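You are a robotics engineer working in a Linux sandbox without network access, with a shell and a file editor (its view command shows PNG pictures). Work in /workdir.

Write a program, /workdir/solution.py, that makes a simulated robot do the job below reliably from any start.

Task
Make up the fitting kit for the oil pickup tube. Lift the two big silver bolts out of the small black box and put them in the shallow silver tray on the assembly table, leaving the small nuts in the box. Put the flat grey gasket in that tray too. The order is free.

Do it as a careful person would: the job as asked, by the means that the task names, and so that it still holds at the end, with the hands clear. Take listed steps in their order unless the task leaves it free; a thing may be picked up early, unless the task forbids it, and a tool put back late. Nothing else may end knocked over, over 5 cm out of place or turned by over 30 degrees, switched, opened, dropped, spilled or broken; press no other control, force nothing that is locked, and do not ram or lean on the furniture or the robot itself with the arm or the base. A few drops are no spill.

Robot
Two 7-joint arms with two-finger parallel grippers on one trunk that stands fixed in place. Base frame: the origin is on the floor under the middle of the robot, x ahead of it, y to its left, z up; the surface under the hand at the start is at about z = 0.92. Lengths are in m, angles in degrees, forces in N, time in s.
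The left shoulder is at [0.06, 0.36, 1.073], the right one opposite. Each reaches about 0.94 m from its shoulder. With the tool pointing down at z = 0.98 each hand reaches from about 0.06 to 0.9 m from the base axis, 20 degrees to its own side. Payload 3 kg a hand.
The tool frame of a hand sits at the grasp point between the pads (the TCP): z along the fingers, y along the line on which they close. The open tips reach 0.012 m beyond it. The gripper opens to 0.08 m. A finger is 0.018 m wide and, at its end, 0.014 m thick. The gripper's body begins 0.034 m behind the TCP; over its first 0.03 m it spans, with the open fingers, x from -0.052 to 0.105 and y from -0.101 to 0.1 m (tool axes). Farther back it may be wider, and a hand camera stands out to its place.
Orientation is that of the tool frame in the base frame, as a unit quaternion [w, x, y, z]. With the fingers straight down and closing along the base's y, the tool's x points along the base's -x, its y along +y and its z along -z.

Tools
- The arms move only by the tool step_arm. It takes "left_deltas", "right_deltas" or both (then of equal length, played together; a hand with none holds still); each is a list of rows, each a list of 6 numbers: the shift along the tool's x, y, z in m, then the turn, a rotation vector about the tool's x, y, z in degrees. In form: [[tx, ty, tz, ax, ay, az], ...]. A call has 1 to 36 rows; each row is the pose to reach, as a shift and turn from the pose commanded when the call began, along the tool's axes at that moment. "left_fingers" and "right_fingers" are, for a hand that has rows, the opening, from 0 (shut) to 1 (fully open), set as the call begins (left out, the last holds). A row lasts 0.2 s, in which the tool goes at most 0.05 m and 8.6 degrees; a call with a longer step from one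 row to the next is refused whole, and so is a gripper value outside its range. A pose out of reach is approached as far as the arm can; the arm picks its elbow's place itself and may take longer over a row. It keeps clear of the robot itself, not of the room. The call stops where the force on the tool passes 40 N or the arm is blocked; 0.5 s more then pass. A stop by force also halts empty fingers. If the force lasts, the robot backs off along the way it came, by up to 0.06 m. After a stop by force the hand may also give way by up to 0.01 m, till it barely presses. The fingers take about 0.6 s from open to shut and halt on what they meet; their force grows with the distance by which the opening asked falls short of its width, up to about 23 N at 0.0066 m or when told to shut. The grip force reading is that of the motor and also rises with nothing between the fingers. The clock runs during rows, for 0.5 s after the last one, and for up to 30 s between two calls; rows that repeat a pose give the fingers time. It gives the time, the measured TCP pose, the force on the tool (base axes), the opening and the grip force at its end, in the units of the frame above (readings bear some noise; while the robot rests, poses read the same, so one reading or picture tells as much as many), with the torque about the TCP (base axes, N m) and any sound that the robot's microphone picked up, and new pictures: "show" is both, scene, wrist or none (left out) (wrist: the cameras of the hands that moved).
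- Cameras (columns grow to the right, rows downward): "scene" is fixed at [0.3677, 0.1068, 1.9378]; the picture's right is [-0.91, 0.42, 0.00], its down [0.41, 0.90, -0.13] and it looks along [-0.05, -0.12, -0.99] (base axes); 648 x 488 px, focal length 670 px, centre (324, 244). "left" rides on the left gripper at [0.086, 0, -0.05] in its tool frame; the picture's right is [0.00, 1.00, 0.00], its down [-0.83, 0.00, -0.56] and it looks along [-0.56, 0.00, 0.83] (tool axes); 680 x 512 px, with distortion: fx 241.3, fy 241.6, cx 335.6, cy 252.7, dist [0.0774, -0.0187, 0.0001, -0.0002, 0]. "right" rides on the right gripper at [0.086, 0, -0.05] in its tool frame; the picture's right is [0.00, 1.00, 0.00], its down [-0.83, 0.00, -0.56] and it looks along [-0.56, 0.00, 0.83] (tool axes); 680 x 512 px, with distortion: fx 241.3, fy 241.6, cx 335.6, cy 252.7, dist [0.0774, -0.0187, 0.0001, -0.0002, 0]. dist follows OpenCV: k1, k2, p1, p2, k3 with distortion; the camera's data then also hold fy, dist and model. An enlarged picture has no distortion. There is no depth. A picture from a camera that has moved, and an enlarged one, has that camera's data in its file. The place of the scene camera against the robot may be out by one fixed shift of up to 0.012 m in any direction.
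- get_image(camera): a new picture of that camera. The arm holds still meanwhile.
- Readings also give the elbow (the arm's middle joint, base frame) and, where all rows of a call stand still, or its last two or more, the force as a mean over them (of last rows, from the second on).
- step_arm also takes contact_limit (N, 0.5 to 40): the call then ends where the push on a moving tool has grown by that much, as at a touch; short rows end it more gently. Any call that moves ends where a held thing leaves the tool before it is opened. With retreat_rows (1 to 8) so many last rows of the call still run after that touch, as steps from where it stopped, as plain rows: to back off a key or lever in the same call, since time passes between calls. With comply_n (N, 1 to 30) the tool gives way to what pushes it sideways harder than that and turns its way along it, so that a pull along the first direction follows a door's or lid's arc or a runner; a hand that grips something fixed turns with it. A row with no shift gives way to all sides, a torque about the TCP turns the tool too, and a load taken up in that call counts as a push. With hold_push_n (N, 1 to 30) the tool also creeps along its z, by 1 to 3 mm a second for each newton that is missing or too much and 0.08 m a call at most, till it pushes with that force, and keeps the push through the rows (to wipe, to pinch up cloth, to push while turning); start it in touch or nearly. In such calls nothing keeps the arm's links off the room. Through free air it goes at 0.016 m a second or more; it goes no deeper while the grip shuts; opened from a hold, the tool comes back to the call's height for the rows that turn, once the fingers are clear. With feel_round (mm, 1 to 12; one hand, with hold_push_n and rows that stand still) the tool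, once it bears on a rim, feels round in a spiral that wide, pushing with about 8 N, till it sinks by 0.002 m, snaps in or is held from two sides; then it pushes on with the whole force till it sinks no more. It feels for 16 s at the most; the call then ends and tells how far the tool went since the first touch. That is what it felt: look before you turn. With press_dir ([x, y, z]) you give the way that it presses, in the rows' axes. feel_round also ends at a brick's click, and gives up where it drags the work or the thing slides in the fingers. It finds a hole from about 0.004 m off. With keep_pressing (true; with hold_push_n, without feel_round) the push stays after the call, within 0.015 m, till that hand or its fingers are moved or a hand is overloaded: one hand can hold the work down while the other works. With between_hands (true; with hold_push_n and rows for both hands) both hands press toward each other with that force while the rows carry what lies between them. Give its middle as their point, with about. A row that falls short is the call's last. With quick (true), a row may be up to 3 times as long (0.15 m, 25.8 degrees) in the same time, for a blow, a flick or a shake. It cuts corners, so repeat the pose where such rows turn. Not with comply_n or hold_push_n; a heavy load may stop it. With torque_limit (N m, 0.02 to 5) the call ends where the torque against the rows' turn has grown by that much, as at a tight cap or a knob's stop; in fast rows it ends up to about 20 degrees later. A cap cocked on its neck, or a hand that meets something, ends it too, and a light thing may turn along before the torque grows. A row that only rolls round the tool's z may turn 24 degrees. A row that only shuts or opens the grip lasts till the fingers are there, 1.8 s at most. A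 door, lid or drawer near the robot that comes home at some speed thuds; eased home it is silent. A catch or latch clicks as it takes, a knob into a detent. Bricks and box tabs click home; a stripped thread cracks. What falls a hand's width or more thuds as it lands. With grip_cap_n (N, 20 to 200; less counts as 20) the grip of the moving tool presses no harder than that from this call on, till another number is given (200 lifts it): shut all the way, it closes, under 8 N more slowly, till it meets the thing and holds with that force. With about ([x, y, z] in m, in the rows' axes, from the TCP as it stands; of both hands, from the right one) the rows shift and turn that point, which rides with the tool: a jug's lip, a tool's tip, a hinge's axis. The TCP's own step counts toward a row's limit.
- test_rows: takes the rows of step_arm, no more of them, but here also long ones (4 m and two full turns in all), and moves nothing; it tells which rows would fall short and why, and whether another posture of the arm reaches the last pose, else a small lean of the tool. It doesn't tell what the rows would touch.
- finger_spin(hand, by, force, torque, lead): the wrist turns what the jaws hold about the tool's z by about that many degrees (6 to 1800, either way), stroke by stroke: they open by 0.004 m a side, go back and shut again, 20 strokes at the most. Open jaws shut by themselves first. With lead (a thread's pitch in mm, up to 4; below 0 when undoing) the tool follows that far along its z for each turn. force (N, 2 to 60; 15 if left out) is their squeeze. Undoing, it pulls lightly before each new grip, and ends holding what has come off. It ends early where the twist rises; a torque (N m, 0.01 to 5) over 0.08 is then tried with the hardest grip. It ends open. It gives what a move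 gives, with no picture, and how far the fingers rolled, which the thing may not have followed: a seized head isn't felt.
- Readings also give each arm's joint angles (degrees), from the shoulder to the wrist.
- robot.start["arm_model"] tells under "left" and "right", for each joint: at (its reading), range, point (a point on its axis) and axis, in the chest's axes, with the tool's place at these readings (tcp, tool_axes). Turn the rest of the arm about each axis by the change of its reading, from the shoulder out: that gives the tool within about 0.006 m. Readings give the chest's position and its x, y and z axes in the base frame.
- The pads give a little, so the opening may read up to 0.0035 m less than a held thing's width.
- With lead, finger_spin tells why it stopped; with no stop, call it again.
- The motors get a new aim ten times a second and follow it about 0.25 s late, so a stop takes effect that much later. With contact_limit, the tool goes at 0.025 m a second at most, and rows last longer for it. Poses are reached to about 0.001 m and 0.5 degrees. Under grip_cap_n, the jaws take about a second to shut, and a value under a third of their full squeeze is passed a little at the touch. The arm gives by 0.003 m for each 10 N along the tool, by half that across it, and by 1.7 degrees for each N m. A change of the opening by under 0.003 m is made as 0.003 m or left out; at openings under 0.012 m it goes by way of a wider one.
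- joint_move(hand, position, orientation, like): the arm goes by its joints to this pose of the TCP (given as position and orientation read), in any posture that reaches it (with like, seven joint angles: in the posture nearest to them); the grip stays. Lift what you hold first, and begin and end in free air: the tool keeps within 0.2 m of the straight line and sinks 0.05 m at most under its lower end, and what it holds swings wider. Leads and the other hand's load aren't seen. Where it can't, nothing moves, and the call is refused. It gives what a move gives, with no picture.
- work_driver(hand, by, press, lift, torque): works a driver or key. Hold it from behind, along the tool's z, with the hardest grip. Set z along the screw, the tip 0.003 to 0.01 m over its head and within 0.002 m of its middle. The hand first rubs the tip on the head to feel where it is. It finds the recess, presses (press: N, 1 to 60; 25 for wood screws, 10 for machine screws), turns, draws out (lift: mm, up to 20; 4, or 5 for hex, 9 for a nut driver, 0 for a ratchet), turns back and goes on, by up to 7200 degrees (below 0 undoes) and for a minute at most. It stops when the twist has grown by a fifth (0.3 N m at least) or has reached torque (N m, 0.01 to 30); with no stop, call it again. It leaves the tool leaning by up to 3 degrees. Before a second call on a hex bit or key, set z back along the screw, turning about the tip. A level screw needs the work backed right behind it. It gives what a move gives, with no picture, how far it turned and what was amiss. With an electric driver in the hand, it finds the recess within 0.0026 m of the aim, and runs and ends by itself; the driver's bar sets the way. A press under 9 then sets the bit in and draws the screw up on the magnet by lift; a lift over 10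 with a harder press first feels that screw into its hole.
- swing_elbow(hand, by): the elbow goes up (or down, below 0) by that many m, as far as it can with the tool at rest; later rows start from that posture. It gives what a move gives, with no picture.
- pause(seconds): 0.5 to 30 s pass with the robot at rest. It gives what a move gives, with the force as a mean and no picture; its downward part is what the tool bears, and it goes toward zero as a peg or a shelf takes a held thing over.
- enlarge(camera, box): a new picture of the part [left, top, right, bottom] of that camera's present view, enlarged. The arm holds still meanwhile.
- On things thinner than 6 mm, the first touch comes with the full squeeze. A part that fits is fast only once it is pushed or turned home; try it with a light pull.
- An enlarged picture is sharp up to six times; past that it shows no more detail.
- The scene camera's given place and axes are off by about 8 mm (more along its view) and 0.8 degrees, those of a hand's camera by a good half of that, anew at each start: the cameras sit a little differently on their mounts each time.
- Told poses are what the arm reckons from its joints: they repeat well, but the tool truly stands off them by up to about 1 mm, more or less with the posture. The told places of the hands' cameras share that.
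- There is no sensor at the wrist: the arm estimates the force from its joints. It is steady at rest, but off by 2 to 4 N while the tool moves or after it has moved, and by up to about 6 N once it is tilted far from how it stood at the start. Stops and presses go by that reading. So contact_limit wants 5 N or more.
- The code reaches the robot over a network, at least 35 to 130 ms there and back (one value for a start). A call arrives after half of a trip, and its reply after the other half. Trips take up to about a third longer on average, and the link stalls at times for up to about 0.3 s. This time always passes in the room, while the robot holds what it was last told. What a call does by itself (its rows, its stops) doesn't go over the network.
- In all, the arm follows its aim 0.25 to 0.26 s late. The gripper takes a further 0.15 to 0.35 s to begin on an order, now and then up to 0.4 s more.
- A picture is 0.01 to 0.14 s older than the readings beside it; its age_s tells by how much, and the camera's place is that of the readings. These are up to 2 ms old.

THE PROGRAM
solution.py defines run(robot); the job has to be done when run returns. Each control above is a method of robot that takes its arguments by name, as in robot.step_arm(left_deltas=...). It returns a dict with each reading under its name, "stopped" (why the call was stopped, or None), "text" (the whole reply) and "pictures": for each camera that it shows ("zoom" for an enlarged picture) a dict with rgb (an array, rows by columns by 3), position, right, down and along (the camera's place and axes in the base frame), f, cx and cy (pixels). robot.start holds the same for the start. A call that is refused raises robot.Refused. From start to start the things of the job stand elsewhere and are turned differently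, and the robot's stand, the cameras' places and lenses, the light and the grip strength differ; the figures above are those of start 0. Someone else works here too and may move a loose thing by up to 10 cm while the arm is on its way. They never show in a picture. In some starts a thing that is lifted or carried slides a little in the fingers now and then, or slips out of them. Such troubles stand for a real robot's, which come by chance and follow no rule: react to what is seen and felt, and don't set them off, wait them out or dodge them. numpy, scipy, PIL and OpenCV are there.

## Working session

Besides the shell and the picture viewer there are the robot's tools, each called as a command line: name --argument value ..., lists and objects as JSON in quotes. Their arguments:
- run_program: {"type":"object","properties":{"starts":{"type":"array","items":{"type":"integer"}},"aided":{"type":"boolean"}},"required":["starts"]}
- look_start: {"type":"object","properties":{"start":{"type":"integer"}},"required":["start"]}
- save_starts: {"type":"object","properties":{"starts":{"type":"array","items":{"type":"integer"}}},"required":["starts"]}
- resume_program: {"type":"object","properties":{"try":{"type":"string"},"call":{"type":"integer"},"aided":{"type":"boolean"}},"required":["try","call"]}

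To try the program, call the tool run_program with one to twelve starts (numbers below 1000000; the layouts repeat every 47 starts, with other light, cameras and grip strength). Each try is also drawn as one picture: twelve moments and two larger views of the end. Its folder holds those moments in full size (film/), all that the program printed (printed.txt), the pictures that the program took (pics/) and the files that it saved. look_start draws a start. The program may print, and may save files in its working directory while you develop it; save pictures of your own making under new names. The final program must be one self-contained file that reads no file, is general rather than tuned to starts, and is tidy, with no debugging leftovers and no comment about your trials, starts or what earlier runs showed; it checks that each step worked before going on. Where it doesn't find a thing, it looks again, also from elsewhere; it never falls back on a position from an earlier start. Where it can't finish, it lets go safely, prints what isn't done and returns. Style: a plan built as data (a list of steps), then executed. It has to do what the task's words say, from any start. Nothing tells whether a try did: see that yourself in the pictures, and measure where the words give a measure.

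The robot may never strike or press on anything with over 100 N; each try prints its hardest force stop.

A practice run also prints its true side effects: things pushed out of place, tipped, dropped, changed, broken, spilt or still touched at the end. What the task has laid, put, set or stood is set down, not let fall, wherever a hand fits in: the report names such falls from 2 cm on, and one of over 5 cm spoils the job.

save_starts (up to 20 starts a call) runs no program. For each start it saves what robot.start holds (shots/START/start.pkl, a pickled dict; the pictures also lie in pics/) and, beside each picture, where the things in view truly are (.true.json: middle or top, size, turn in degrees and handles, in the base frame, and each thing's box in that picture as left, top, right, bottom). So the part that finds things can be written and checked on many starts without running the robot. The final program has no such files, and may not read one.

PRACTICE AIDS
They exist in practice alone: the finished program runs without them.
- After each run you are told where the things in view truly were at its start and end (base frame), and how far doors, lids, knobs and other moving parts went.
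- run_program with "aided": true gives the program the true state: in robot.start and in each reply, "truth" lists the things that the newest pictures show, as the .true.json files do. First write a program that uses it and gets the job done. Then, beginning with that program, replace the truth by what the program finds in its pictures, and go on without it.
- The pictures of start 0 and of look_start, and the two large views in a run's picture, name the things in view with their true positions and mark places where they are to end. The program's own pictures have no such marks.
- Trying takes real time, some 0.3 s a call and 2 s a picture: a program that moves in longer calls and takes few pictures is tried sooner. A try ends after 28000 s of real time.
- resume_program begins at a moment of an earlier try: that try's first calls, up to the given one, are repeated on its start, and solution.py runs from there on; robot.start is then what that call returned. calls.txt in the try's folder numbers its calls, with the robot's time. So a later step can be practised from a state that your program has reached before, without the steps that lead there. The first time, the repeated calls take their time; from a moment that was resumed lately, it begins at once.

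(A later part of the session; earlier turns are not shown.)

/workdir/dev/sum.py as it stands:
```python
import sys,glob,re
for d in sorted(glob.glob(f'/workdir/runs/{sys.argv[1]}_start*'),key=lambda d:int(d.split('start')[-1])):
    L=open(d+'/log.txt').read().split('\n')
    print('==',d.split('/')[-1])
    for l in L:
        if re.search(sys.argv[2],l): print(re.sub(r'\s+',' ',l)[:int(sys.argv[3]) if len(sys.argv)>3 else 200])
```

run_program --starts '[18,25,22,26]' --aided true

```text
start 18: the program ran to its end; ended at 126 s after 62 calls; force stops 0; side effects: none; picture: runs/024_start18/film.png
truly, at the start (base frame, m): flange bolt middle [0.415, -0.03, 0.947], turned -90.0 degrees; parts tray middle [0.536, -0.179, 0.935], turned 164.0 degrees; flange bolt middle [0.365, 0.03, 0.947], turned -90.0 degrees; flange gasket middle [0.703, -0.145, 0.921], turned 8.0 degrees; nut middle [0.355, -0.035, 0.928], turned -90.0 degrees; nut middle [0.425, 0.035, 0.928], turned -90.0 degrees; nut middle [0.39, 0.0, 0.928], turned -90.0 degrees; parts tray middle [0.39, 0.0, 0.947], turned -90.0 degrees; empty plastic bag middle [0.706, 0.012, 0.925], its own corners [[0.661, 0.058, 0.938], [0.637, 0.03, 0.923], [0.746, -0.044, 0.92], [0.775, -0.006, 0.922]], 71% lying open; seal bag middle [0.731, 0.094, 0.923], turned -90.0 degrees
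truly, at the end (base frame, m): flange bolt middle [0.415, -0.03, 0.947], turned -90.0 degrees; parts tray middle [0.536, -0.179, 0.935], turned 164.0 degrees; flange bolt middle [0.365, 0.03, 0.947], turned -90.0 degrees; flange gasket middle [0.54, -0.154, 0.925], turned 176.0 degrees; nut middle [0.355, -0.035, 0.928], turned -90.0 degrees; nut middle [0.425, 0.035, 0.928], turned -90.0 degrees; nut middle [0.39, 0.0, 0.928], turned -90.0 degrees; sponge middle [0.585, 0.5, 0.936]; piston middle [0.67, 0.62, 0.972], turned -70.0 degrees
put the gasket in the tray: DEV mishap

start 25: the program ran to its end; ended at 251 s after 118 calls; force stops 0; side effects: none; picture: runs/024_start25/film.png
truly, at the start (base frame, m): flange bolt middle [0.415, -0.03, 0.947], turned -90.0 degrees; parts tray middle [0.603, -0.155, 0.935], turned -42.0 degrees; flange bolt middle [0.365, 0.03, 0.947], turned -90.0 degrees; flange gasket middle [0.741, -0.206, 0.921], turned -96.0 degrees; nut middle [0.355, -0.035, 0.928], turned -90.0 degrees; nut middle [0.425, 0.035, 0.928], turned -90.0 degrees; nut middle [0.39, 0.0, 0.928], turned -90.0 degrees; seal bag middle [0.731, 0.094, 0.923], turned -90.0 degrees; empty plastic bag middle [0.706, 0.012, 0.925], its own corners [[0.661, 0.058, 0.938], [0.637, 0.03, 0.923], [0.746, -0.044, 0.92], [0.775, -0.006, 0.922]], 71% lying open; dead blow mallet middle [0.784, 0.433, 0.951], turned -89.0 degrees; lid middle [0.985, 0.293, 1.118], turned -115.0 degrees; parts tray middle [0.39, 0.0, 0.947], turned -90.0 degrees; sponge middle [0.585, 0.5, 0.936]
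truly, at the end (base frame, m): flange bolt middle [0.415, -0.03, 0.947], turned -90.0 degrees; parts tray middle [0.603, -0.155, 0.935], turned -42.0 degrees; flange bolt middle [0.365, 0.03, 0.947], turned -90.0 degrees; flange gasket middle [0.588, -0.096, 0.951], turned 3.0 degrees; nut middle [0.355, -0.035, 0.928], turned -90.0 degrees; nut middle [0.425, 0.035, 0.928], turned -90.0 degrees; nut middle [0.39, 0.0, 0.928], turned -90.0 degrees; sponge middle [0.585, 0.5, 0.936]; piston middle [0.67, 0.62, 0.972], turned -70.0 degrees
put the gasket in the tray: the tray is no longer where it was
put the gasket in the tray: DEV mishap
put the gasket in the tray: there is no way for a hand to slide the gasket
put the gasket in the tray: there is no way for a hand to slide the gasket
put the gasket in the tray: there is no way for a hand to slide the gasket
put the gasket in the tray: there is no way for a hand to slide the gasket
put the gasket in the tray: there is no way for a hand to slide the gasket
Not done: put the gasket in the tray

start 22: the program ran to its end; ended at 191 s after 101 calls; force stops 0; side effects: empty bag was pushed out of place; picture: runs/024_start22/film.png
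truly, at the start (base frame, m): flange bolt middle [0.365, -0.03, 0.947], turned -90.0 degrees; parts tray middle [0.51, 0.193, 0.935], turned 47.0 degrees; flange bolt middle [0.315, 0.03, 0.947], turned -90.0 degrees; flange gasket middle [0.653, -0.135, 0.921], turned 39.0 degrees; nut middle [0.305, -0.035, 0.928], turned -90.0 degrees; nut middle [0.375, 0.035, 0.928], turned -90.0 degrees; nut middle [0.34, 0.0, 0.928], turned -90.0 degrees; dead blow mallet middle [0.734, 0.433, 0.951], turned -89.0 degrees; sponge middle [0.535, 0.5, 0.936]; lid middle [0.935, 0.293, 1.118], turned -115.0 degrees; seal bag middle [0.681, 0.094, 0.923], turned -90.0 degrees; piston middle [0.62, 0.62, 0.972], turned -70.0 degrees; parts tray middle [0.34, 0.0, 0.947], turned -90.0 degrees; water bottle middle [0.935, 0.293, 1.021], turned -115.0 degrees; empty plastic bag middle [0.656, 0.012, 0.925], its own corners [[0.611, 0.058, 0.938], [0.587, 0.03, 0.923], [0.696, -0.044, 0.92], [0.725, -0.006, 0.922]], 71% lying open; exhaust valve middle [0.835, 0.62, 0.986], turned -90.0 degrees
truly, at the end (base frame, m): flange bolt middle [0.365, -0.03, 0.947], turned -90.0 degrees; parts tray middle [0.51, 0.194, 0.935], turned 47.0 degrees; flange bolt middle [0.315, 0.03, 0.947], turned -90.0 degrees; flange gasket middle [0.511, 0.207, 0.925], turned 17.0 degrees; nut middle [0.305, -0.035, 0.928], turned -90.0 degrees; nut middle [0.375, 0.035, 0.928], turned -90.0 degrees; nut middle [0.34, 0.0, 0.928], turned -90.0 degrees; sponge middle [0.535, 0.5, 0.936]; piston middle [0.62, 0.62, 0.972], turned -70.0 degrees
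put the gasket in the tray: DEV mishap

start 26: the program ran to its end; ended at 202 s after 102 calls; force stops 0; side effects: none; picture: runs/024_start26/film.png
truly, at the start (base frame, m): flange bolt middle [0.465, -0.03, 0.947], turned -90.0 degrees; parts tray middle [0.642, -0.173, 0.935], turned 100.0 degrees; flange bolt middle [0.415, 0.03, 0.947], turned -90.0 degrees; flange gasket middle [0.806, -0.167, 0.921], turned -114.0 degrees; nut middle [0.405, -0.035, 0.928], turned -90.0 degrees; nut middle [0.475, 0.035, 0.928], turned -90.0 degrees; nut middle [0.44, 0.0, 0.928], turned -90.0 degrees; parts tray middle [0.44, 0.0, 0.947], turned -90.0 degrees; empty plastic bag middle [0.756, 0.012, 0.925], its own corners [[0.711, 0.058, 0.938], [0.687, 0.03, 0.923], [0.796, -0.044, 0.92], [0.825, -0.006, 0.922]], 71% lying open; seal bag middle [0.781, 0.094, 0.923], turned -90.0 degrees; oil pickup tube middle [0.895, -0.073, 0.938], turned -90.0 degrees; dead blow mallet middle [0.834, 0.433, 0.951], turned -89.0 degrees
truly, at the end (base frame, m): flange bolt middle [0.465, -0.03, 0.947], turned -90.0 degrees; parts tray middle [0.642, -0.173, 0.935], turned 100.0 degrees; flange bolt middle [0.415, 0.03, 0.947], turned -90.0 degrees; flange gasket middle [0.643, -0.172, 0.925], turned -81.0 degrees; nut middle [0.405, -0.035, 0.928], turned -90.0 degrees; nut middle [0.475, 0.035, 0.928], turned -90.0 degrees; nut middle [0.44, 0.0, 0.928], turned -90.0 degrees; sponge middle [0.635, 0.5, 0.936]; fuel injector middle [0.625, 0.73, 0.995], turned -90.0 degrees; piston middle [0.72, 0.62, 0.972], turned -70.0 degrees
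put the gasket in the tray: DEV mishap
```

```bash
cd /workdir; cat > dev/mis.sh <<'EOF'
python3 /workdir/dev/sum.py $1 'EXP (do|truth)|PRINT (put|Not|check)|inspect +(gas|fir|sec)|freeing|grasp_st|sliding|False' 220 | sed -E "s/ X\[[^ ]*//; s/inspect (.*) \[[ 0-9.e+-]*\] =/inspect \1/; s/\[(right left|left right)\] = //; s/ \([0-9.]*s\)//; s/ merit.*//; s/PRINT put the .* in the tray://; ${2:-s/B\[[^ ]* //g}"
EOF
bash dev/mis.sh 024
```

```text
== 024_start18
 > inspect gasket [[0.7033,-0.1439,0.92]/8/0:0.75]
 > sliding_stance r [0.7033,-0.1439,0.9337]/98 (10, '[0.7034,-0.2033,0.9337]/151') open 0.028
 > sliding_stance r [0.7039,-0.2009,0.9337]/150 (7, '[0.7039,-0.2359,0.9337]/180') open 0.028
EXP do gasket ['tray', 0.0, 0.045, 0, 0.965]
EXP truth G[0.54,-0.154,0.925]/176/180 T[0.536,-0.179,0.935]/164/0
 DEV mishap
 > inspect gasket [[0.5405,-0.1526,0.924]/177/0:0.82]
== 024_start22
 > inspect gasket [[0.6532,-0.1348,0.92]/39/0:0.65]
 > sliding_stance r [0.6532,-0.1348,0.9337]/-51 (12, '[0.6532,-0.2082,0.9337]/-6') open 0.028
 > sliding_stance r [0.6542,-0.2065,0.9337]/-6 (6, '[0.6542,-0.2384,0.9337]/-0') open 0.028
EXP do gasket ['abs', 0.25, 0.03, 70, 0.96]
EXP truth G[0.589,0.029,0.921]/-108/1 T[0.51,0.193,0.935]/47/0
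 DEV mishap
 > inspect gasket [[0.5896,0.0292,0.92]/72/0:0.55]
 > sliding_stance r [0.5896,0.0292,0.9337]/-18 (35, '[0.5902,-0.2053,0.9337]/-18') open 0.028
 > sliding_stance r [0.5899,-0.2066,0.9337]/-17 (6, '[0.5900,-0.2391,0.9337]/0') open 0.028
EXP do gasket ['fake', 0.03, -0.09]
 > confirm tray pic26 = False [0.516,0.1875,0.92]/47/0:0.22
 > inspect gasket [[0.5107,0.2068,0.924]/17/0:0.83]
== 024_start25
 > inspect gasket [[0.7401,-0.2058,0.92]/84/0:0.70]
 > sliding_stance r [0.7401,-0.2058,0.9337]/-6 (6, '[0.7401,-0.2379,0.9337]/0') open 0.028
 the tray is no longer where it was
 > inspect gasket [[0.7401,-0.2058,0.92]/84/0:0.68]
 > sliding_stance r [0.7401,-0.2058,0.9337]/-6 (6, '[0.7401,-0.2379,0.9337]/0') open 0.028
EXP do gasket ['tray', -0.05, 0.035, 45, 0.965]
EXP truth G[0.588,-0.096,0.951]/3/0 T[0.603,-0.155,0.935]/-42/0
 DEV mishap
 > inspect gasket [[0.5873,-0.0957,0.9486]/-177/1:0.52]
 there is no way for a hand to slide the gasket
 > inspect gasket [[0.5874,-0.0958,0.9492]/-177/6:0.43]
 there is no way for a hand to slide the gasket
 > inspect gasket [[0.5875,-0.096,0.9504]/-177/1:0.52]
 there is no way for a hand to slide the gasket
 > inspect gasket [[0.5871,-0.0962,0.95]/-177/1:0.52]
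 there is no way for a hand to slide the gasket
 > inspect gasket [[0.5874,-0.0953,0.9486]/-177/2:0.52]
 there is no way for a hand to slide the gasket
PRINT Not done: put the gasket in the tray
== 024_start26
 > inspect gasket [[0.8062,-0.1662,0.92]/66/0:0.79]
 > sliding_stance r [0.8062,-0.1663,0.9337]/-24 (7, '[0.8060,-0.2047,0.9337]/-16') open 0.028
 > sliding_stance r [0.8075,-0.2027,0.9337]/-16 (7, '[0.8073,-0.2378,0.9337]/-0') open 0.028
EXP do gasket ['abs', 0.385, -0.165, 10, 0.935]
EXP truth G[0.826,-0.165,0.921]/-172/0 T[0.642,-0.173,0.935]/100/0
 DEV mishap
 > inspect gasket [[0.8267,-0.164,0.92]/8/0:0.70]
 > sliding_stance r [0.8122,-0.1677,0.9337]/98 (7, '[0.8016,-0.2169,0.9337]/158') open 0.028
 > sliding_stance r [0.8057,-0.2004,0.9337]/158 (7, '[0.8056,-0.2378,0.9337]/180') open 0.028
EXP do gasket ['ok']
 > inspect gasket [[0.6435,-0.1716,0.924]/99/0:0.83]
```

```bash
cd /workdir/dev; ls -la . src; cat build.sh; wc -l src/*.py
```

```text
.:
total 18028
drwxr-xr-x 5 agent agent    4096 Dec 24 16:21 .
drwxr-xr-x 7 agent agent    4096 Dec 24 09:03 ..
drwxr-xr-x 2 agent agent    4096 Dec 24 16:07 __pycache__
-rwxr-xr-x 1 agent agent     429 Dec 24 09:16 build.sh
-rw-r--r-- 1 agent agent    3780 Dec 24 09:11 cal.py
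-rw-r--r-- 1 agent agent     200 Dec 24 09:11 cal1.npy
-rw-r--r-- 1 agent agent     200 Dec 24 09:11 cal2.npy
-rw-r--r-- 1 agent agent     200 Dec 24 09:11 cal3.npy
-rw-r--r-- 1 agent agent     200 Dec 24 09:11 cal7.npy
-rw-r--r-- 1 agent agent    4167 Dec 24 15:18 devlog.py
-rw-r--r-- 1 agent agent     379 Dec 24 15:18 ed.py
-rw-r--r-- 1 agent agent    1280 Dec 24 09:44 exp.py
-rw-r--r-- 1 agent agent    2015 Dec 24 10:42 exp2.py
-rw-r--r-- 1 agent agent    2316 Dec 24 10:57 exp3.py
-rw-r--r-- 1 agent agent     836 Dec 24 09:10 geo.py
-rw-r--r-- 1 agent agent    4530 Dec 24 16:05 hooks.py
-rw-r--r-- 1 agent agent    3770 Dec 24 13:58 hooks_v1.py
-rw-r--r-- 1 agent agent    2785 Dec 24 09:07 lib.py
-rw-r--r-- 1 agent agent  899471 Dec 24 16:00 m.png
-rw-r--r-- 1 agent agent     553 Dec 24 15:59 marg.py
-rw-r--r-- 1 agent agent     325 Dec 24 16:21 mis.sh
-rw-r--r-- 1 agent agent     546 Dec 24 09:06 mont.py
-rw-r--r-- 1 agent agent    1069 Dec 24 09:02 ov.py
-rw-r--r-- 1 agent agent 5598121 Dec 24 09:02 ov0.png
-rw-r--r-- 1 agent agent 5941478 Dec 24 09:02 ov1.png
-rw-r--r-- 1 agent agent 5775680 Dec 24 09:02 ov2.png
-rw-r--r-- 1 agent agent    1269 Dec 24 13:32 pk.py
-rw-r--r-- 1 agent agent     347 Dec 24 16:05 scen.json
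-rw-r--r-- 1 agent agent   58728 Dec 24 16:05 sol.py
drwxr-xr-x 2 agent agent    4096 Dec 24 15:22 src
drwxr-xr-x 2 agent agent    4096 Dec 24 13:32 src_v1
-rw-r--r-- 1 agent agent    2078 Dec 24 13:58 starts.json
-rw-r--r-- 1 agent agent     330 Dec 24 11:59 sum.py
-rw-r--r-- 1 agent agent     503 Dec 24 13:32 t1.py
-rw-r--r-- 1 agent agent    1229 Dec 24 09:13 t2.py
-rw-r--r-- 1 agent agent     308 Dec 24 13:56 t3.py
-rw-r--r-- 1 agent agent     630 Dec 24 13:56 t4.py
-rw-r--r-- 1 agent agent     943 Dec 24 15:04 t5.py
-rw-r--r-- 1 agent agent    1718 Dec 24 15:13 t6.py
-rw-r--r-- 1 agent agent    1328 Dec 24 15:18 t7.py
-rw-r--r-- 1 agent agent     698 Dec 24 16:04 t8.py
-rw-r--r-- 1 agent agent   14777 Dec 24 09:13 vis.py
-rw-r--r-- 1 agent agent     630 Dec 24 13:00 wid.py

src:
total 76
drwxr-xr-x 2 agent agent  4096 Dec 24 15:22 .
drwxr-xr-x 5 agent agent  4096 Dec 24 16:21 ..
-rw-r--r-- 1 agent agent 11513 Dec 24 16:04 10_shapes.py
-rw-r--r-- 1 agent agent  9074 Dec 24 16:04 20_vision.py
-rw-r--r-- 1 agent agent  8354 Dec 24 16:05 30_hand.py
-rw-r--r-- 1 agent agent  9401 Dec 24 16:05 35_stance.py
-rw-r--r-- 1 agent agent 20386 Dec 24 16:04 40_job.py
#!/bin/bash
# build.sh [final|dev|hook name]
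cd /workdir/dev; cat src/[0-9]*.py > sol.py; cp sol.py ../solution.py
if [ "$1" != final ]; then
printf '\n\nimport sys; sys.path.insert(0,"/workdir/dev"); import devlog\n' >> ../solution.py
if [ "$1" = dev ]; then echo 'run = devlog.wrap(globals())' >> ../solution.py; else echo "import hooks; run = devlog.wrap(globals(), hooks.$1)" >> ../solution.py; fi
fi
python3 -c "import sol"
  287 src/10_shapes.py
  174 src/20_vision.py
  196 src/30_hand.py
  187 src/35_stance.py
  456 src/40_job.py
 1300 total
```

```bash
cd /workdir/dev; cat src/40_job.py
```

```text
# ---------------------------------------------------------------- the job

SHAPES = {"box": BOX, "tray": TRAY, "gasket": GASKET, "first bolt": BOLT, "second bolt": BOLT}
LARGE = ("box", "tray", "gasket")
KIT = ("gasket", "first bolt", "second bolt")
AREA_MIDDLE, AREA_HALF = np.array([0.55, 0.0, TABLE_Z]), np.array([0.35, 0.42])
BOLT_RANGE = 0.4              # bolts farther than this from the box belong to other work


class Job:
    def __init__(self, robot):
        self.robot = robot
        self.hands = [Hand(robot, "right"), Hand(robot, "left")]      # the one at work comes first
        self.known = {}
        self.edge = None

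    # ---- hands

    @property
    def hand(self):
        return self.hands[0]

    def use(self, hand):
        """Work with this hand, and park the other."""
        self.hands.sort(key=lambda other: other is not hand)
        self.hands[1].park()
        return hand

    def hand_for(self, *points):
        """Work with a hand that reaches these points well."""
        def ease(hand):
            spare = min(hand.spare_reach(at_height(point, TRAVEL_Z)) for point in points)
            return min(spare, 0.04) + 0.005 * (hand is self.hand) + (hand.load is not None)

        return self.use(max(self.hands, key=ease))

    def calibrate(self):
        for hand in self.hands:
            hand.calibrate()

    def park_hands(self):
        for hand in self.hands:
            if hand.load is None:
                hand.park()

    def let_go(self):
        """Set whatever is held down on what is under it."""
        hand = self.hand
        if hand.load is not None:
            hand.touch_down(at_height(hand.pose, TABLE_Z + TIP))
            hand.load = None
            hand.grip(hand.read("grip_width") + 0.008)

    def withdraw(self):
        self.let_go()
        self.park_hands()

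    # ---- finding things

    def bin_at(self, point):
        bins = [thing for thing in self.known.values() if isinstance(thing.shape, Bin)]
        return next((thing for thing in bins if thing.holds(point)), None)

    def ground(self, point):
        return FLOOR_Z if self.bin_at(point) else TABLE_Z

    def obstacles(self, name):
        return np.vstack([thing.bulk() for other, thing in self.known.items() if other != name])

    def in_tray(self, name):
        return self.known["tray"].holds(self.known[name].bulk(), slack=0.003)

    def remember(self, name, thing):
        """Note where a thing is now; what lay in a bin that was moved has gone along with it."""
        old = self.known.get(name)
        if old and isinstance(old.shape, Bin) and apart(old.origin, thing.origin) > 0.005:
            thing = replace(thing, axes=turn("z", nearest_turn(thing.yaw, old.yaw, 180)))
            for part in KIT:
                if part in self.known and old.holds(self.known[part].origin):
                    self.known[part] = self.known[part].carried(old, thing)
        self.known[name] = thing

    def look_down(self, centre, radius, height, sideways=0.0):
        """Bring a hand's camera over a place and take a view of it."""
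        hand = self.hand_for(centre)
        yaw = bearing(centre - hand.shoulder)
        behind = radius - 0.2 * height
        place = centre + heading(yaw) * (0.086 - behind) + heading(yaw + 90) * sideways
        hand.travel(np.r_[place[:2], TABLE_Z + height, yaw])
        return hand.look(at_height(centre, TABLE_Z + 0.03), radius + 0.01)

    def candidates(self, name, views, centre, reach, leaning=False):
        """Where the pictures suggest that the named thing is, the likeliest first."""
        shape = SHAPES[name]
        level = self.ground(centre) if name in KIT else TABLE_Z
        found = []
        for height, tilt in shape.rests:
            sample = Thing(shape, at_height(centre, level + height), turn("y", tilt))
            for thing in scan(views, sample, centre, reach, 6):
                if name in KIT:
                    thing.origin[2] = self.ground(thing.origin) + height
                    thing = fit(views, thing, LEVEL)
                found.append(thing)
        for tilt, spin in shape.leans if leaning else ():
            axes = turn("y", tilt) @ turn("z", spin)
            sample = Thing(shape, at_height(centre, level - (shape.bulk() @ axes[2]).min()), axes)
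            for thing in scan(views, sample, centre, reach, 4)[:2]:
                thing = fit(views, thing, FREE)
                found.append(replace(thing, score=0.85 * thing.score))    # a free fit matches more easily
        rivals = [thing for other, thing in self.known.items()
                  if other != name and type(thing.shape) is type(shape)]
        distinct = []
        for thing in sorted(found, key=lambda thing: -thing.score):
            if all(apart(thing.origin, rival.origin) > 0.6 * shape.radius
                   for rival in rivals + distinct):
                distinct.append(thing)
        return distinct

    def overviews(self):
        """Ever more views of the table, each with the middle and the reach of what it shows."""
        self.park_hands()
        yield View(self.robot.get_image(camera="scene")["pictures"]["scene"]), AREA_MIDDLE, AREA_HALF
        for y, x in itertools.product((0, -0.6, 0.6), (-0.4, 0.4)):
            centre = AREA_MIDDLE + [x * AREA_HALF[0], y * AREA_HALF[1], 0]
            yield self.look_down(centre, 0.22, 0.28), centre, 0.2

    def survey(self):
        """Get a rough idea of where the larger things are."""
        for view, centre, reach in self.overviews():
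            for name in LARGE:
                for thing in self.candidates(name, [view], centre, reach)[:1]:
                    if name not in self.known or thing.score > self.known[name].score:
                        self.known[name] = thing
            if all(name in self.known and self.known[name].plain for name in LARGE):
                return

    def inspect(self, name, place):
        """Look closely at a place; returns the things there that may be the named one."""
        shape = SHAPES[name]
        if name in KIT:
            holder = self.bin_at(place)
            place = holder.origin if holder else place
            views = [self.look_down(place, shape.radius + 0.055, shape.radius + 0.12, side)
                     for side in (-0.035, 0.035)]
        else:
            views = [self.look_down(place, shape.radius + 0.04, 0.17)]
        found = self.candidates(name, views, place, 0.08)
        if name in KIT and not any(thing.plain for thing in found):
            found = self.candidates(name, views, place, 0.08, leaning=True)
        return [thing for thing in found if thing.sure]

    def leads(self, name):
        """Places that are worth a close look, from ever wider searches."""
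        def likeliest(view, centre, reach):
            return [thing.origin for thing in self.candidates(name, [view], centre, reach)[:2]]

        last = self.known[name].origin if name in self.known else None
        if last is not None:
            yield last
        if SHAPES[name] is BOLT:
            yield self.known["box"].origin
        if last is not None:
            if name in KIT:
                yield self.known["tray"].origin
            yield from likeliest(self.look_down(last, 0.2, 0.25), last, 0.16)
        for overview in self.overviews():
            yield from likeliest(*overview)

    def find(self, name):
        twins = [other for other, shape in SHAPES.items()
                 if shape is SHAPES[name] and other != name and other not in self.known]
        for place in self.leads(name):
            if SHAPES[name] is BOLT and apart(place, self.known["box"].origin) > BOLT_RANGE:
                continue
            things = self.inspect(name, place)
            for label, thing in zip([name, *twins], things):
                self.remember(label, thing)
            if things:
                return
        raise Setback(f"the {name} is nowhere to be seen")

    def confirm(self, name, view):
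        """Correct a thing's pose from a new view; false if it isn't where it was."""
        old = self.known[name]
        nearby = scan([view], old, old.origin, old.shape.radius, 2)
        new = max([fit([view], old, LEVEL, span=3), *nearby], key=lambda thing: thing.score)
        if new.score < 0.7 * old.shape.sure:
            return False
        self.remember(name, new)
        return apart(new.origin, old.origin) < 0.01

    def has_left(self, name, view):
        """Whether a hand's view shows a fair part of a thing's place, but not the thing."""
        old = self.known[name]
        pixels = view.project(old.edges(view.eye)[0])
        fingertips = view.project(self.hand.tool.to_base([0.009, 0, TIP]))
        share = ((pixels > 0) & (pixels < [view.size[0], fingertips[1]])).all(1).mean()
        new = fit([view], old, LEVEL)
        print("DEV", name, round(share, 2), round(new.score / max(share, .01), 2), round(apart(new.origin, old.origin), 4))
        return share > 0.2 and (new.score < 0.6 * share * old.shape.sure
                                or apart(new.origin, old.origin) > 0.01)

    # ---- taking things

    def hover(self, name, stance):
        """Bring the hand over a stance and make sure that the thing is still there.

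        Returns the view, and the stance's pose corrected by what the view shows.
        """
        hand, old = self.use(stance.hand), self.known[name]
        hand.travel(at_height(stance.pose, TRAVEL_Z))
        hand.grip(stance.opening)
        hand.move(at_height(stance.pose, TABLE_Z + BOX.height + TIP + 0.008), pace=0.015)
        view = hand.look(old.origin, 2 * old.shape.radius)
        if not self.confirm(name, view):
            raise Setback(f"the {name} is no longer where it was")
        new = self.known[name]
        swing = nearest_turn(new.yaw - old.yaw, 0, old.shape.period if old.tilt < 20 else 180)
        return view, np.r_[new.origin + turn("z", swing) @ (stance.pose[:3] - old.origin),
                           stance.pose[3] + swing]

    def straddle(self, name, pose):
        """Come down with the open fingers on either side of a thing."""
        hand = self.hand
        hand.feel(at_height(pose, hand.pose[2] - 0.002), pose)
        if hand.pose[2] - pose[2] > 0.004:
            raise Setback(f"the hand met something on its way down to the {name}")

    def close_on(self, name):
        hand, thing = self.hand, self.known[name]
        opening = hand.read("grip_width")
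        hand.grip(thing.shape.pinch)
        if not hand.gripping or abs(hand.read("grip_width") + 0.002 - thing.shape.width) > 0.004:
            hand.grip(opening)
            raise Setback(f"the fingers didn't close on the {name}")
        hand.load = thing.carried(hand.tool, BASE)
        hand.load.origin[1] = 0.0

    def drag(self, name, poses, give):
        """Take a thing along under the fingertips that touch it."""
        hand, thing = self.hand, self.known[name]
        first = hand.pose
        try:
            hand.drag(poses, give)
        finally:
            self.known[name] = thing.carried(*(Thing(None, at_height(pose[:3], 0), turn("z", pose[3]))
                                               for pose in (first, hand.pose)))

    def draw_clear(self, name):
        """Draw a thing off what it leans on, or away from a wall that leaves no room to grasp it."""
        thing = self.known[name]
        stance = freeing_stance(self.hand_for(thing.origin), thing, self.obstacles(name))
        _, pose = self.hover(name, stance)
        self.hand.touch_down(pose)
        self.drag(name, stance.poses[1:], 0.006)

    def surroundings(self):
        """Find the table's edge, and return points of the unnamed things round the gasket."""
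        gasket = self.known["gasket"]
        centre = gasket.origin - [0, 0.08, 0]
        for height, sides in ((0.28, (0.13, 0.23)), (0.22, (0.0, 0.1)), (0.34, (0.05, 0.2))):
            views = [self.look_down(centre, 0.25, height, side) for side in sides]
            edge = self.edge or table_edge(views, gasket.origin, self.known["tray"])
            if edge.sure:
                break
        else:
            raise Setback("the table's edge isn't to be seen")
        self.edge = edge
        points = marks(views, centre, 0.3)
        named = cKDTree(np.vstack([thing.bulk()[:, :2] for thing in self.known.values()]))
        unnamed = (named.query(points[:, :2])[0] > 0.025) & (edge.to_own(points)[:, 1] > 0.018)
        return points[unnamed] + [0, 0, 0.05]

    def correct_edge(self, view):
        """Take the table's edge from a close view of the gasket."""
        foot = self.edge.to_base(self.edge.to_own(self.known["gasket"].origin) * [1, 0, 0])
        edge = fit([view], Thing(TableEdge(0.06), foot, self.edge.axes), SIDEWAYS, FINE, span=3)
        self.edge = edge if edge.sure else None
        if not edge.sure:
            raise Setback("the table's edge isn't where it seemed to be")

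    def slide_gasket(self, clutter):
        """Slide the gasket near the table's edge or, if it is near already, partly over it."""
        gasket, edge, solid = self.known["gasket"], self.edge, self.obstacles("gasket")

        def toll(perch):
            """What speaks against taking the gasket to the tray from this place."""
            pose = np.r_[perch - BRINK * edge.axes[:, 1], edge.yaw - 90]
            spare = max(min(hand.spare_reach(at_height(point, TRAVEL_Z))
                            for point in (pose, self.known["tray"].origin)) for hand in self.hands)
            room = clearance(np.vstack([solid, clutter]), pose, GASKET.width + 0.012)
            return 20000 * max(0.005 - spare, 0) + 10000 * max(0.003 - room, 0)

        least_x = min(gasket.origin[0], self.known["box"].origin[0])
        route = slide_route(gasket, edge, solid, clutter, least_x, toll)
        last_leg = apart(route[0], route[-1]) < 1.6 * RUN_IN
        if not last_leg:
            route = route[[apart(pose, route[-1]) > RUN_IN for pose in route]]
        stance = sliding_stance(self.hands, route, solid)
        view, pose = self.hover("gasket", stance)
        wide = self.hand.look(gasket.origin, 0.3)
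        for name in ("tray", "box"):
            if self.has_left(name, wide):
                raise Setback(f"the {name} is no longer where it was")
        way = np.array(stance.poses[1:])
        if last_leg:
            self.correct_edge(view)
            way[:, :3] += (PERCH - self.edge.to_own(route[-1, :3])[1]) * edge.axes[:, 1]
        if abs(self.hand.touch_down(pose)) > 0.003:
            raise Setback("the fingertips didn't come down on the gasket")
        self.drag("gasket", way, 0.008)

    def take_from_edge(self):
        """The gasket is too flat to be grasped on the table, so it is taken from the table's edge."""
        clutter = self.surroundings()
        for _ in range(8):
            gasket = self.known["gasket"]
            if not juts(gasket, self.edge):
                self.slide_gasket(clutter)
                continue
            inward = np.r_[self.edge.axes[:, 1], 0]
            hand = self.hand_for(gasket.origin - BRINK * inward[:3], self.known["tray"].origin)
            stance = overhang_stance(hand, gasket, self.edge, self.obstacles("gasket"))
            view, pose = self.hover("gasket", stance)
            self.correct_edge(view)
            if juts(self.known["gasket"], self.edge):
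                self.straddle("gasket", pose)
                hand.feel(pose + 0.013 * inward, pace=0.0015)
                hand.move(hand.pose - 0.001 * inward)
                self.close_on("gasket")
                return
        raise Setback("the gasket doesn't slide far enough over the table's edge")

    def take(self, name):
        """Grasp a thing or, where it lies badly for that, draw it to where it lies better."""
        thing = self.known[name]
        if thing.shape is GASKET and thing.tilt < 8:
            self.take_from_edge()
            return
        hand = self.hand_for(thing.origin, self.known["tray"].origin)
        stance = grasp_stance(hand, thing, self.ground(thing.origin), self.obstacles(name))
        if stance is None:
            self.draw_clear(name)
        else:
            self.straddle(name, self.hover(name, stance)[1])
            self.close_on(name)

    # ---- leaving things

    def carry(self, name, goal):
        """Take the load over a pose, no higher than the things on the way call for."""
        hand = self.hand
        reach = hand.read("grip_width") / 2 + 0.02
        load = np.vstack([hand.load.bulk(), [[0, reach, TIP], [0, -reach, TIP]]])
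        hang = load[:, 2].max() + 0.008
        low, high = TABLE_Z + TRAY.height + hang, TABLE_Z + BOX.height + hang
        way = along([hand.pose, hand.pose, goal], 0.01)
        tall = self.obstacles(name)
        tall = cKDTree(tall[tall[:, 2] > TABLE_Z + TRAY.height + 0.002, :2])
        blocked = [pose for pose in way if tall.query(footprint(load, pose))[0].min() < 0.018]
        corners = [(way[0], low), (goal, low)]
        if blocked:
            corners = [(way[0], high), (blocked[-1], high), (blocked[-1], low), (goal, low)]
            if np.allclose(blocked[-1], goal):
                corners = corners[:2]
        hand.move(*(at_height(*corner) for corner in corners[:1] + corners), pace=0.03)

    def leave(self, name):
        """Set the held thing down in the tray."""
        hand = self.hand

        def place():
            return leaving_stance(hand, self.known["tray"], self.obstacles(name),
                                  self.known["box"].origin)

        for _ in range(4):
            tray = self.known["tray"]
            self.carry(name, hand.within_reach(np.r_[tray.origin[:2], TRAVEL_Z, place().pose[3]]))
            if self.confirm("tray", hand.look(tray.origin + [0, 0, TRAY.height], TRAY.radius + 0.01)):
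                break
            if self.known["tray"] is tray:        # not even seen nearby
                self.find("tray")
        else:
            raise Setback("the tray doesn't stay where it was seen")
        stance = place()
        self.carry(name, stance.pose)
        if hand.touch_down(stance.pose) > 0.015:
            raise Setback(f"the {name} met something on its way down into the tray")
        hand.load = None
        hand.grip(stance.opening)

    def deliver(self, name):
        """See that the named thing lies in the tray, and put it there if it doesn't."""
        for _ in range(4):
            if self.hand.load is not None:
                break
            for label in ("tray", "box", name):
                self.find(label)
            if self.in_tray(name):
                return
            self.take(name)
        load = self.hand.load
        if load is None:
            raise Setback(f"the {name} lies where it can't be grasped")
        try:
            self.leave(name)
        finally:
            self.known[name] = load.carried(BASE, self.hand.tool)
        self.find(name)
        if not self.in_tray(name):
            raise Setback(f"the {name} didn't end up in the tray")

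    def check_kit(self):
        self.find("tray")
        view = self.look_down(self.known["tray"].origin, 0.075, 0.14)
        for name in KIT:
            if not (name in self.known and self.in_tray(name) and self.confirm(name, view)):
                self.deliver(name)


# ---------------------------------------------------------------- the plan

@dataclass
class Step:
    title: str
    action: object
    arguments: tuple = ()


PLAN = [
    Step("calibrate the hand cameras", Job.calibrate),
    Step("survey the table", Job.survey),
    Step("put the gasket in the tray", Job.deliver, ("gasket",)),
    Step("put the first bolt in the tray", Job.deliver, ("first bolt",)),
    Step("put the second bolt in the tray", Job.deliver, ("second bolt",)),
    Step("check the kit", Job.check_kit),
    Step("take the hands clear", Job.withdraw),
]


def attempt(job, step, tries=5):
    for _ in range(tries):
        try:
            step.action(job, *step.arguments)
            return True
        except (Setback, job.robot.Refused) as setback:
            print(f"{step.title}: {setback}")
    return False


def run(robot):
    job = Job(robot)
    for step in PLAN:
        if not attempt(job, step):
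            print(f"Not done: {step.title}")
            attempt(job, Step("let go", Job.let_go))
```

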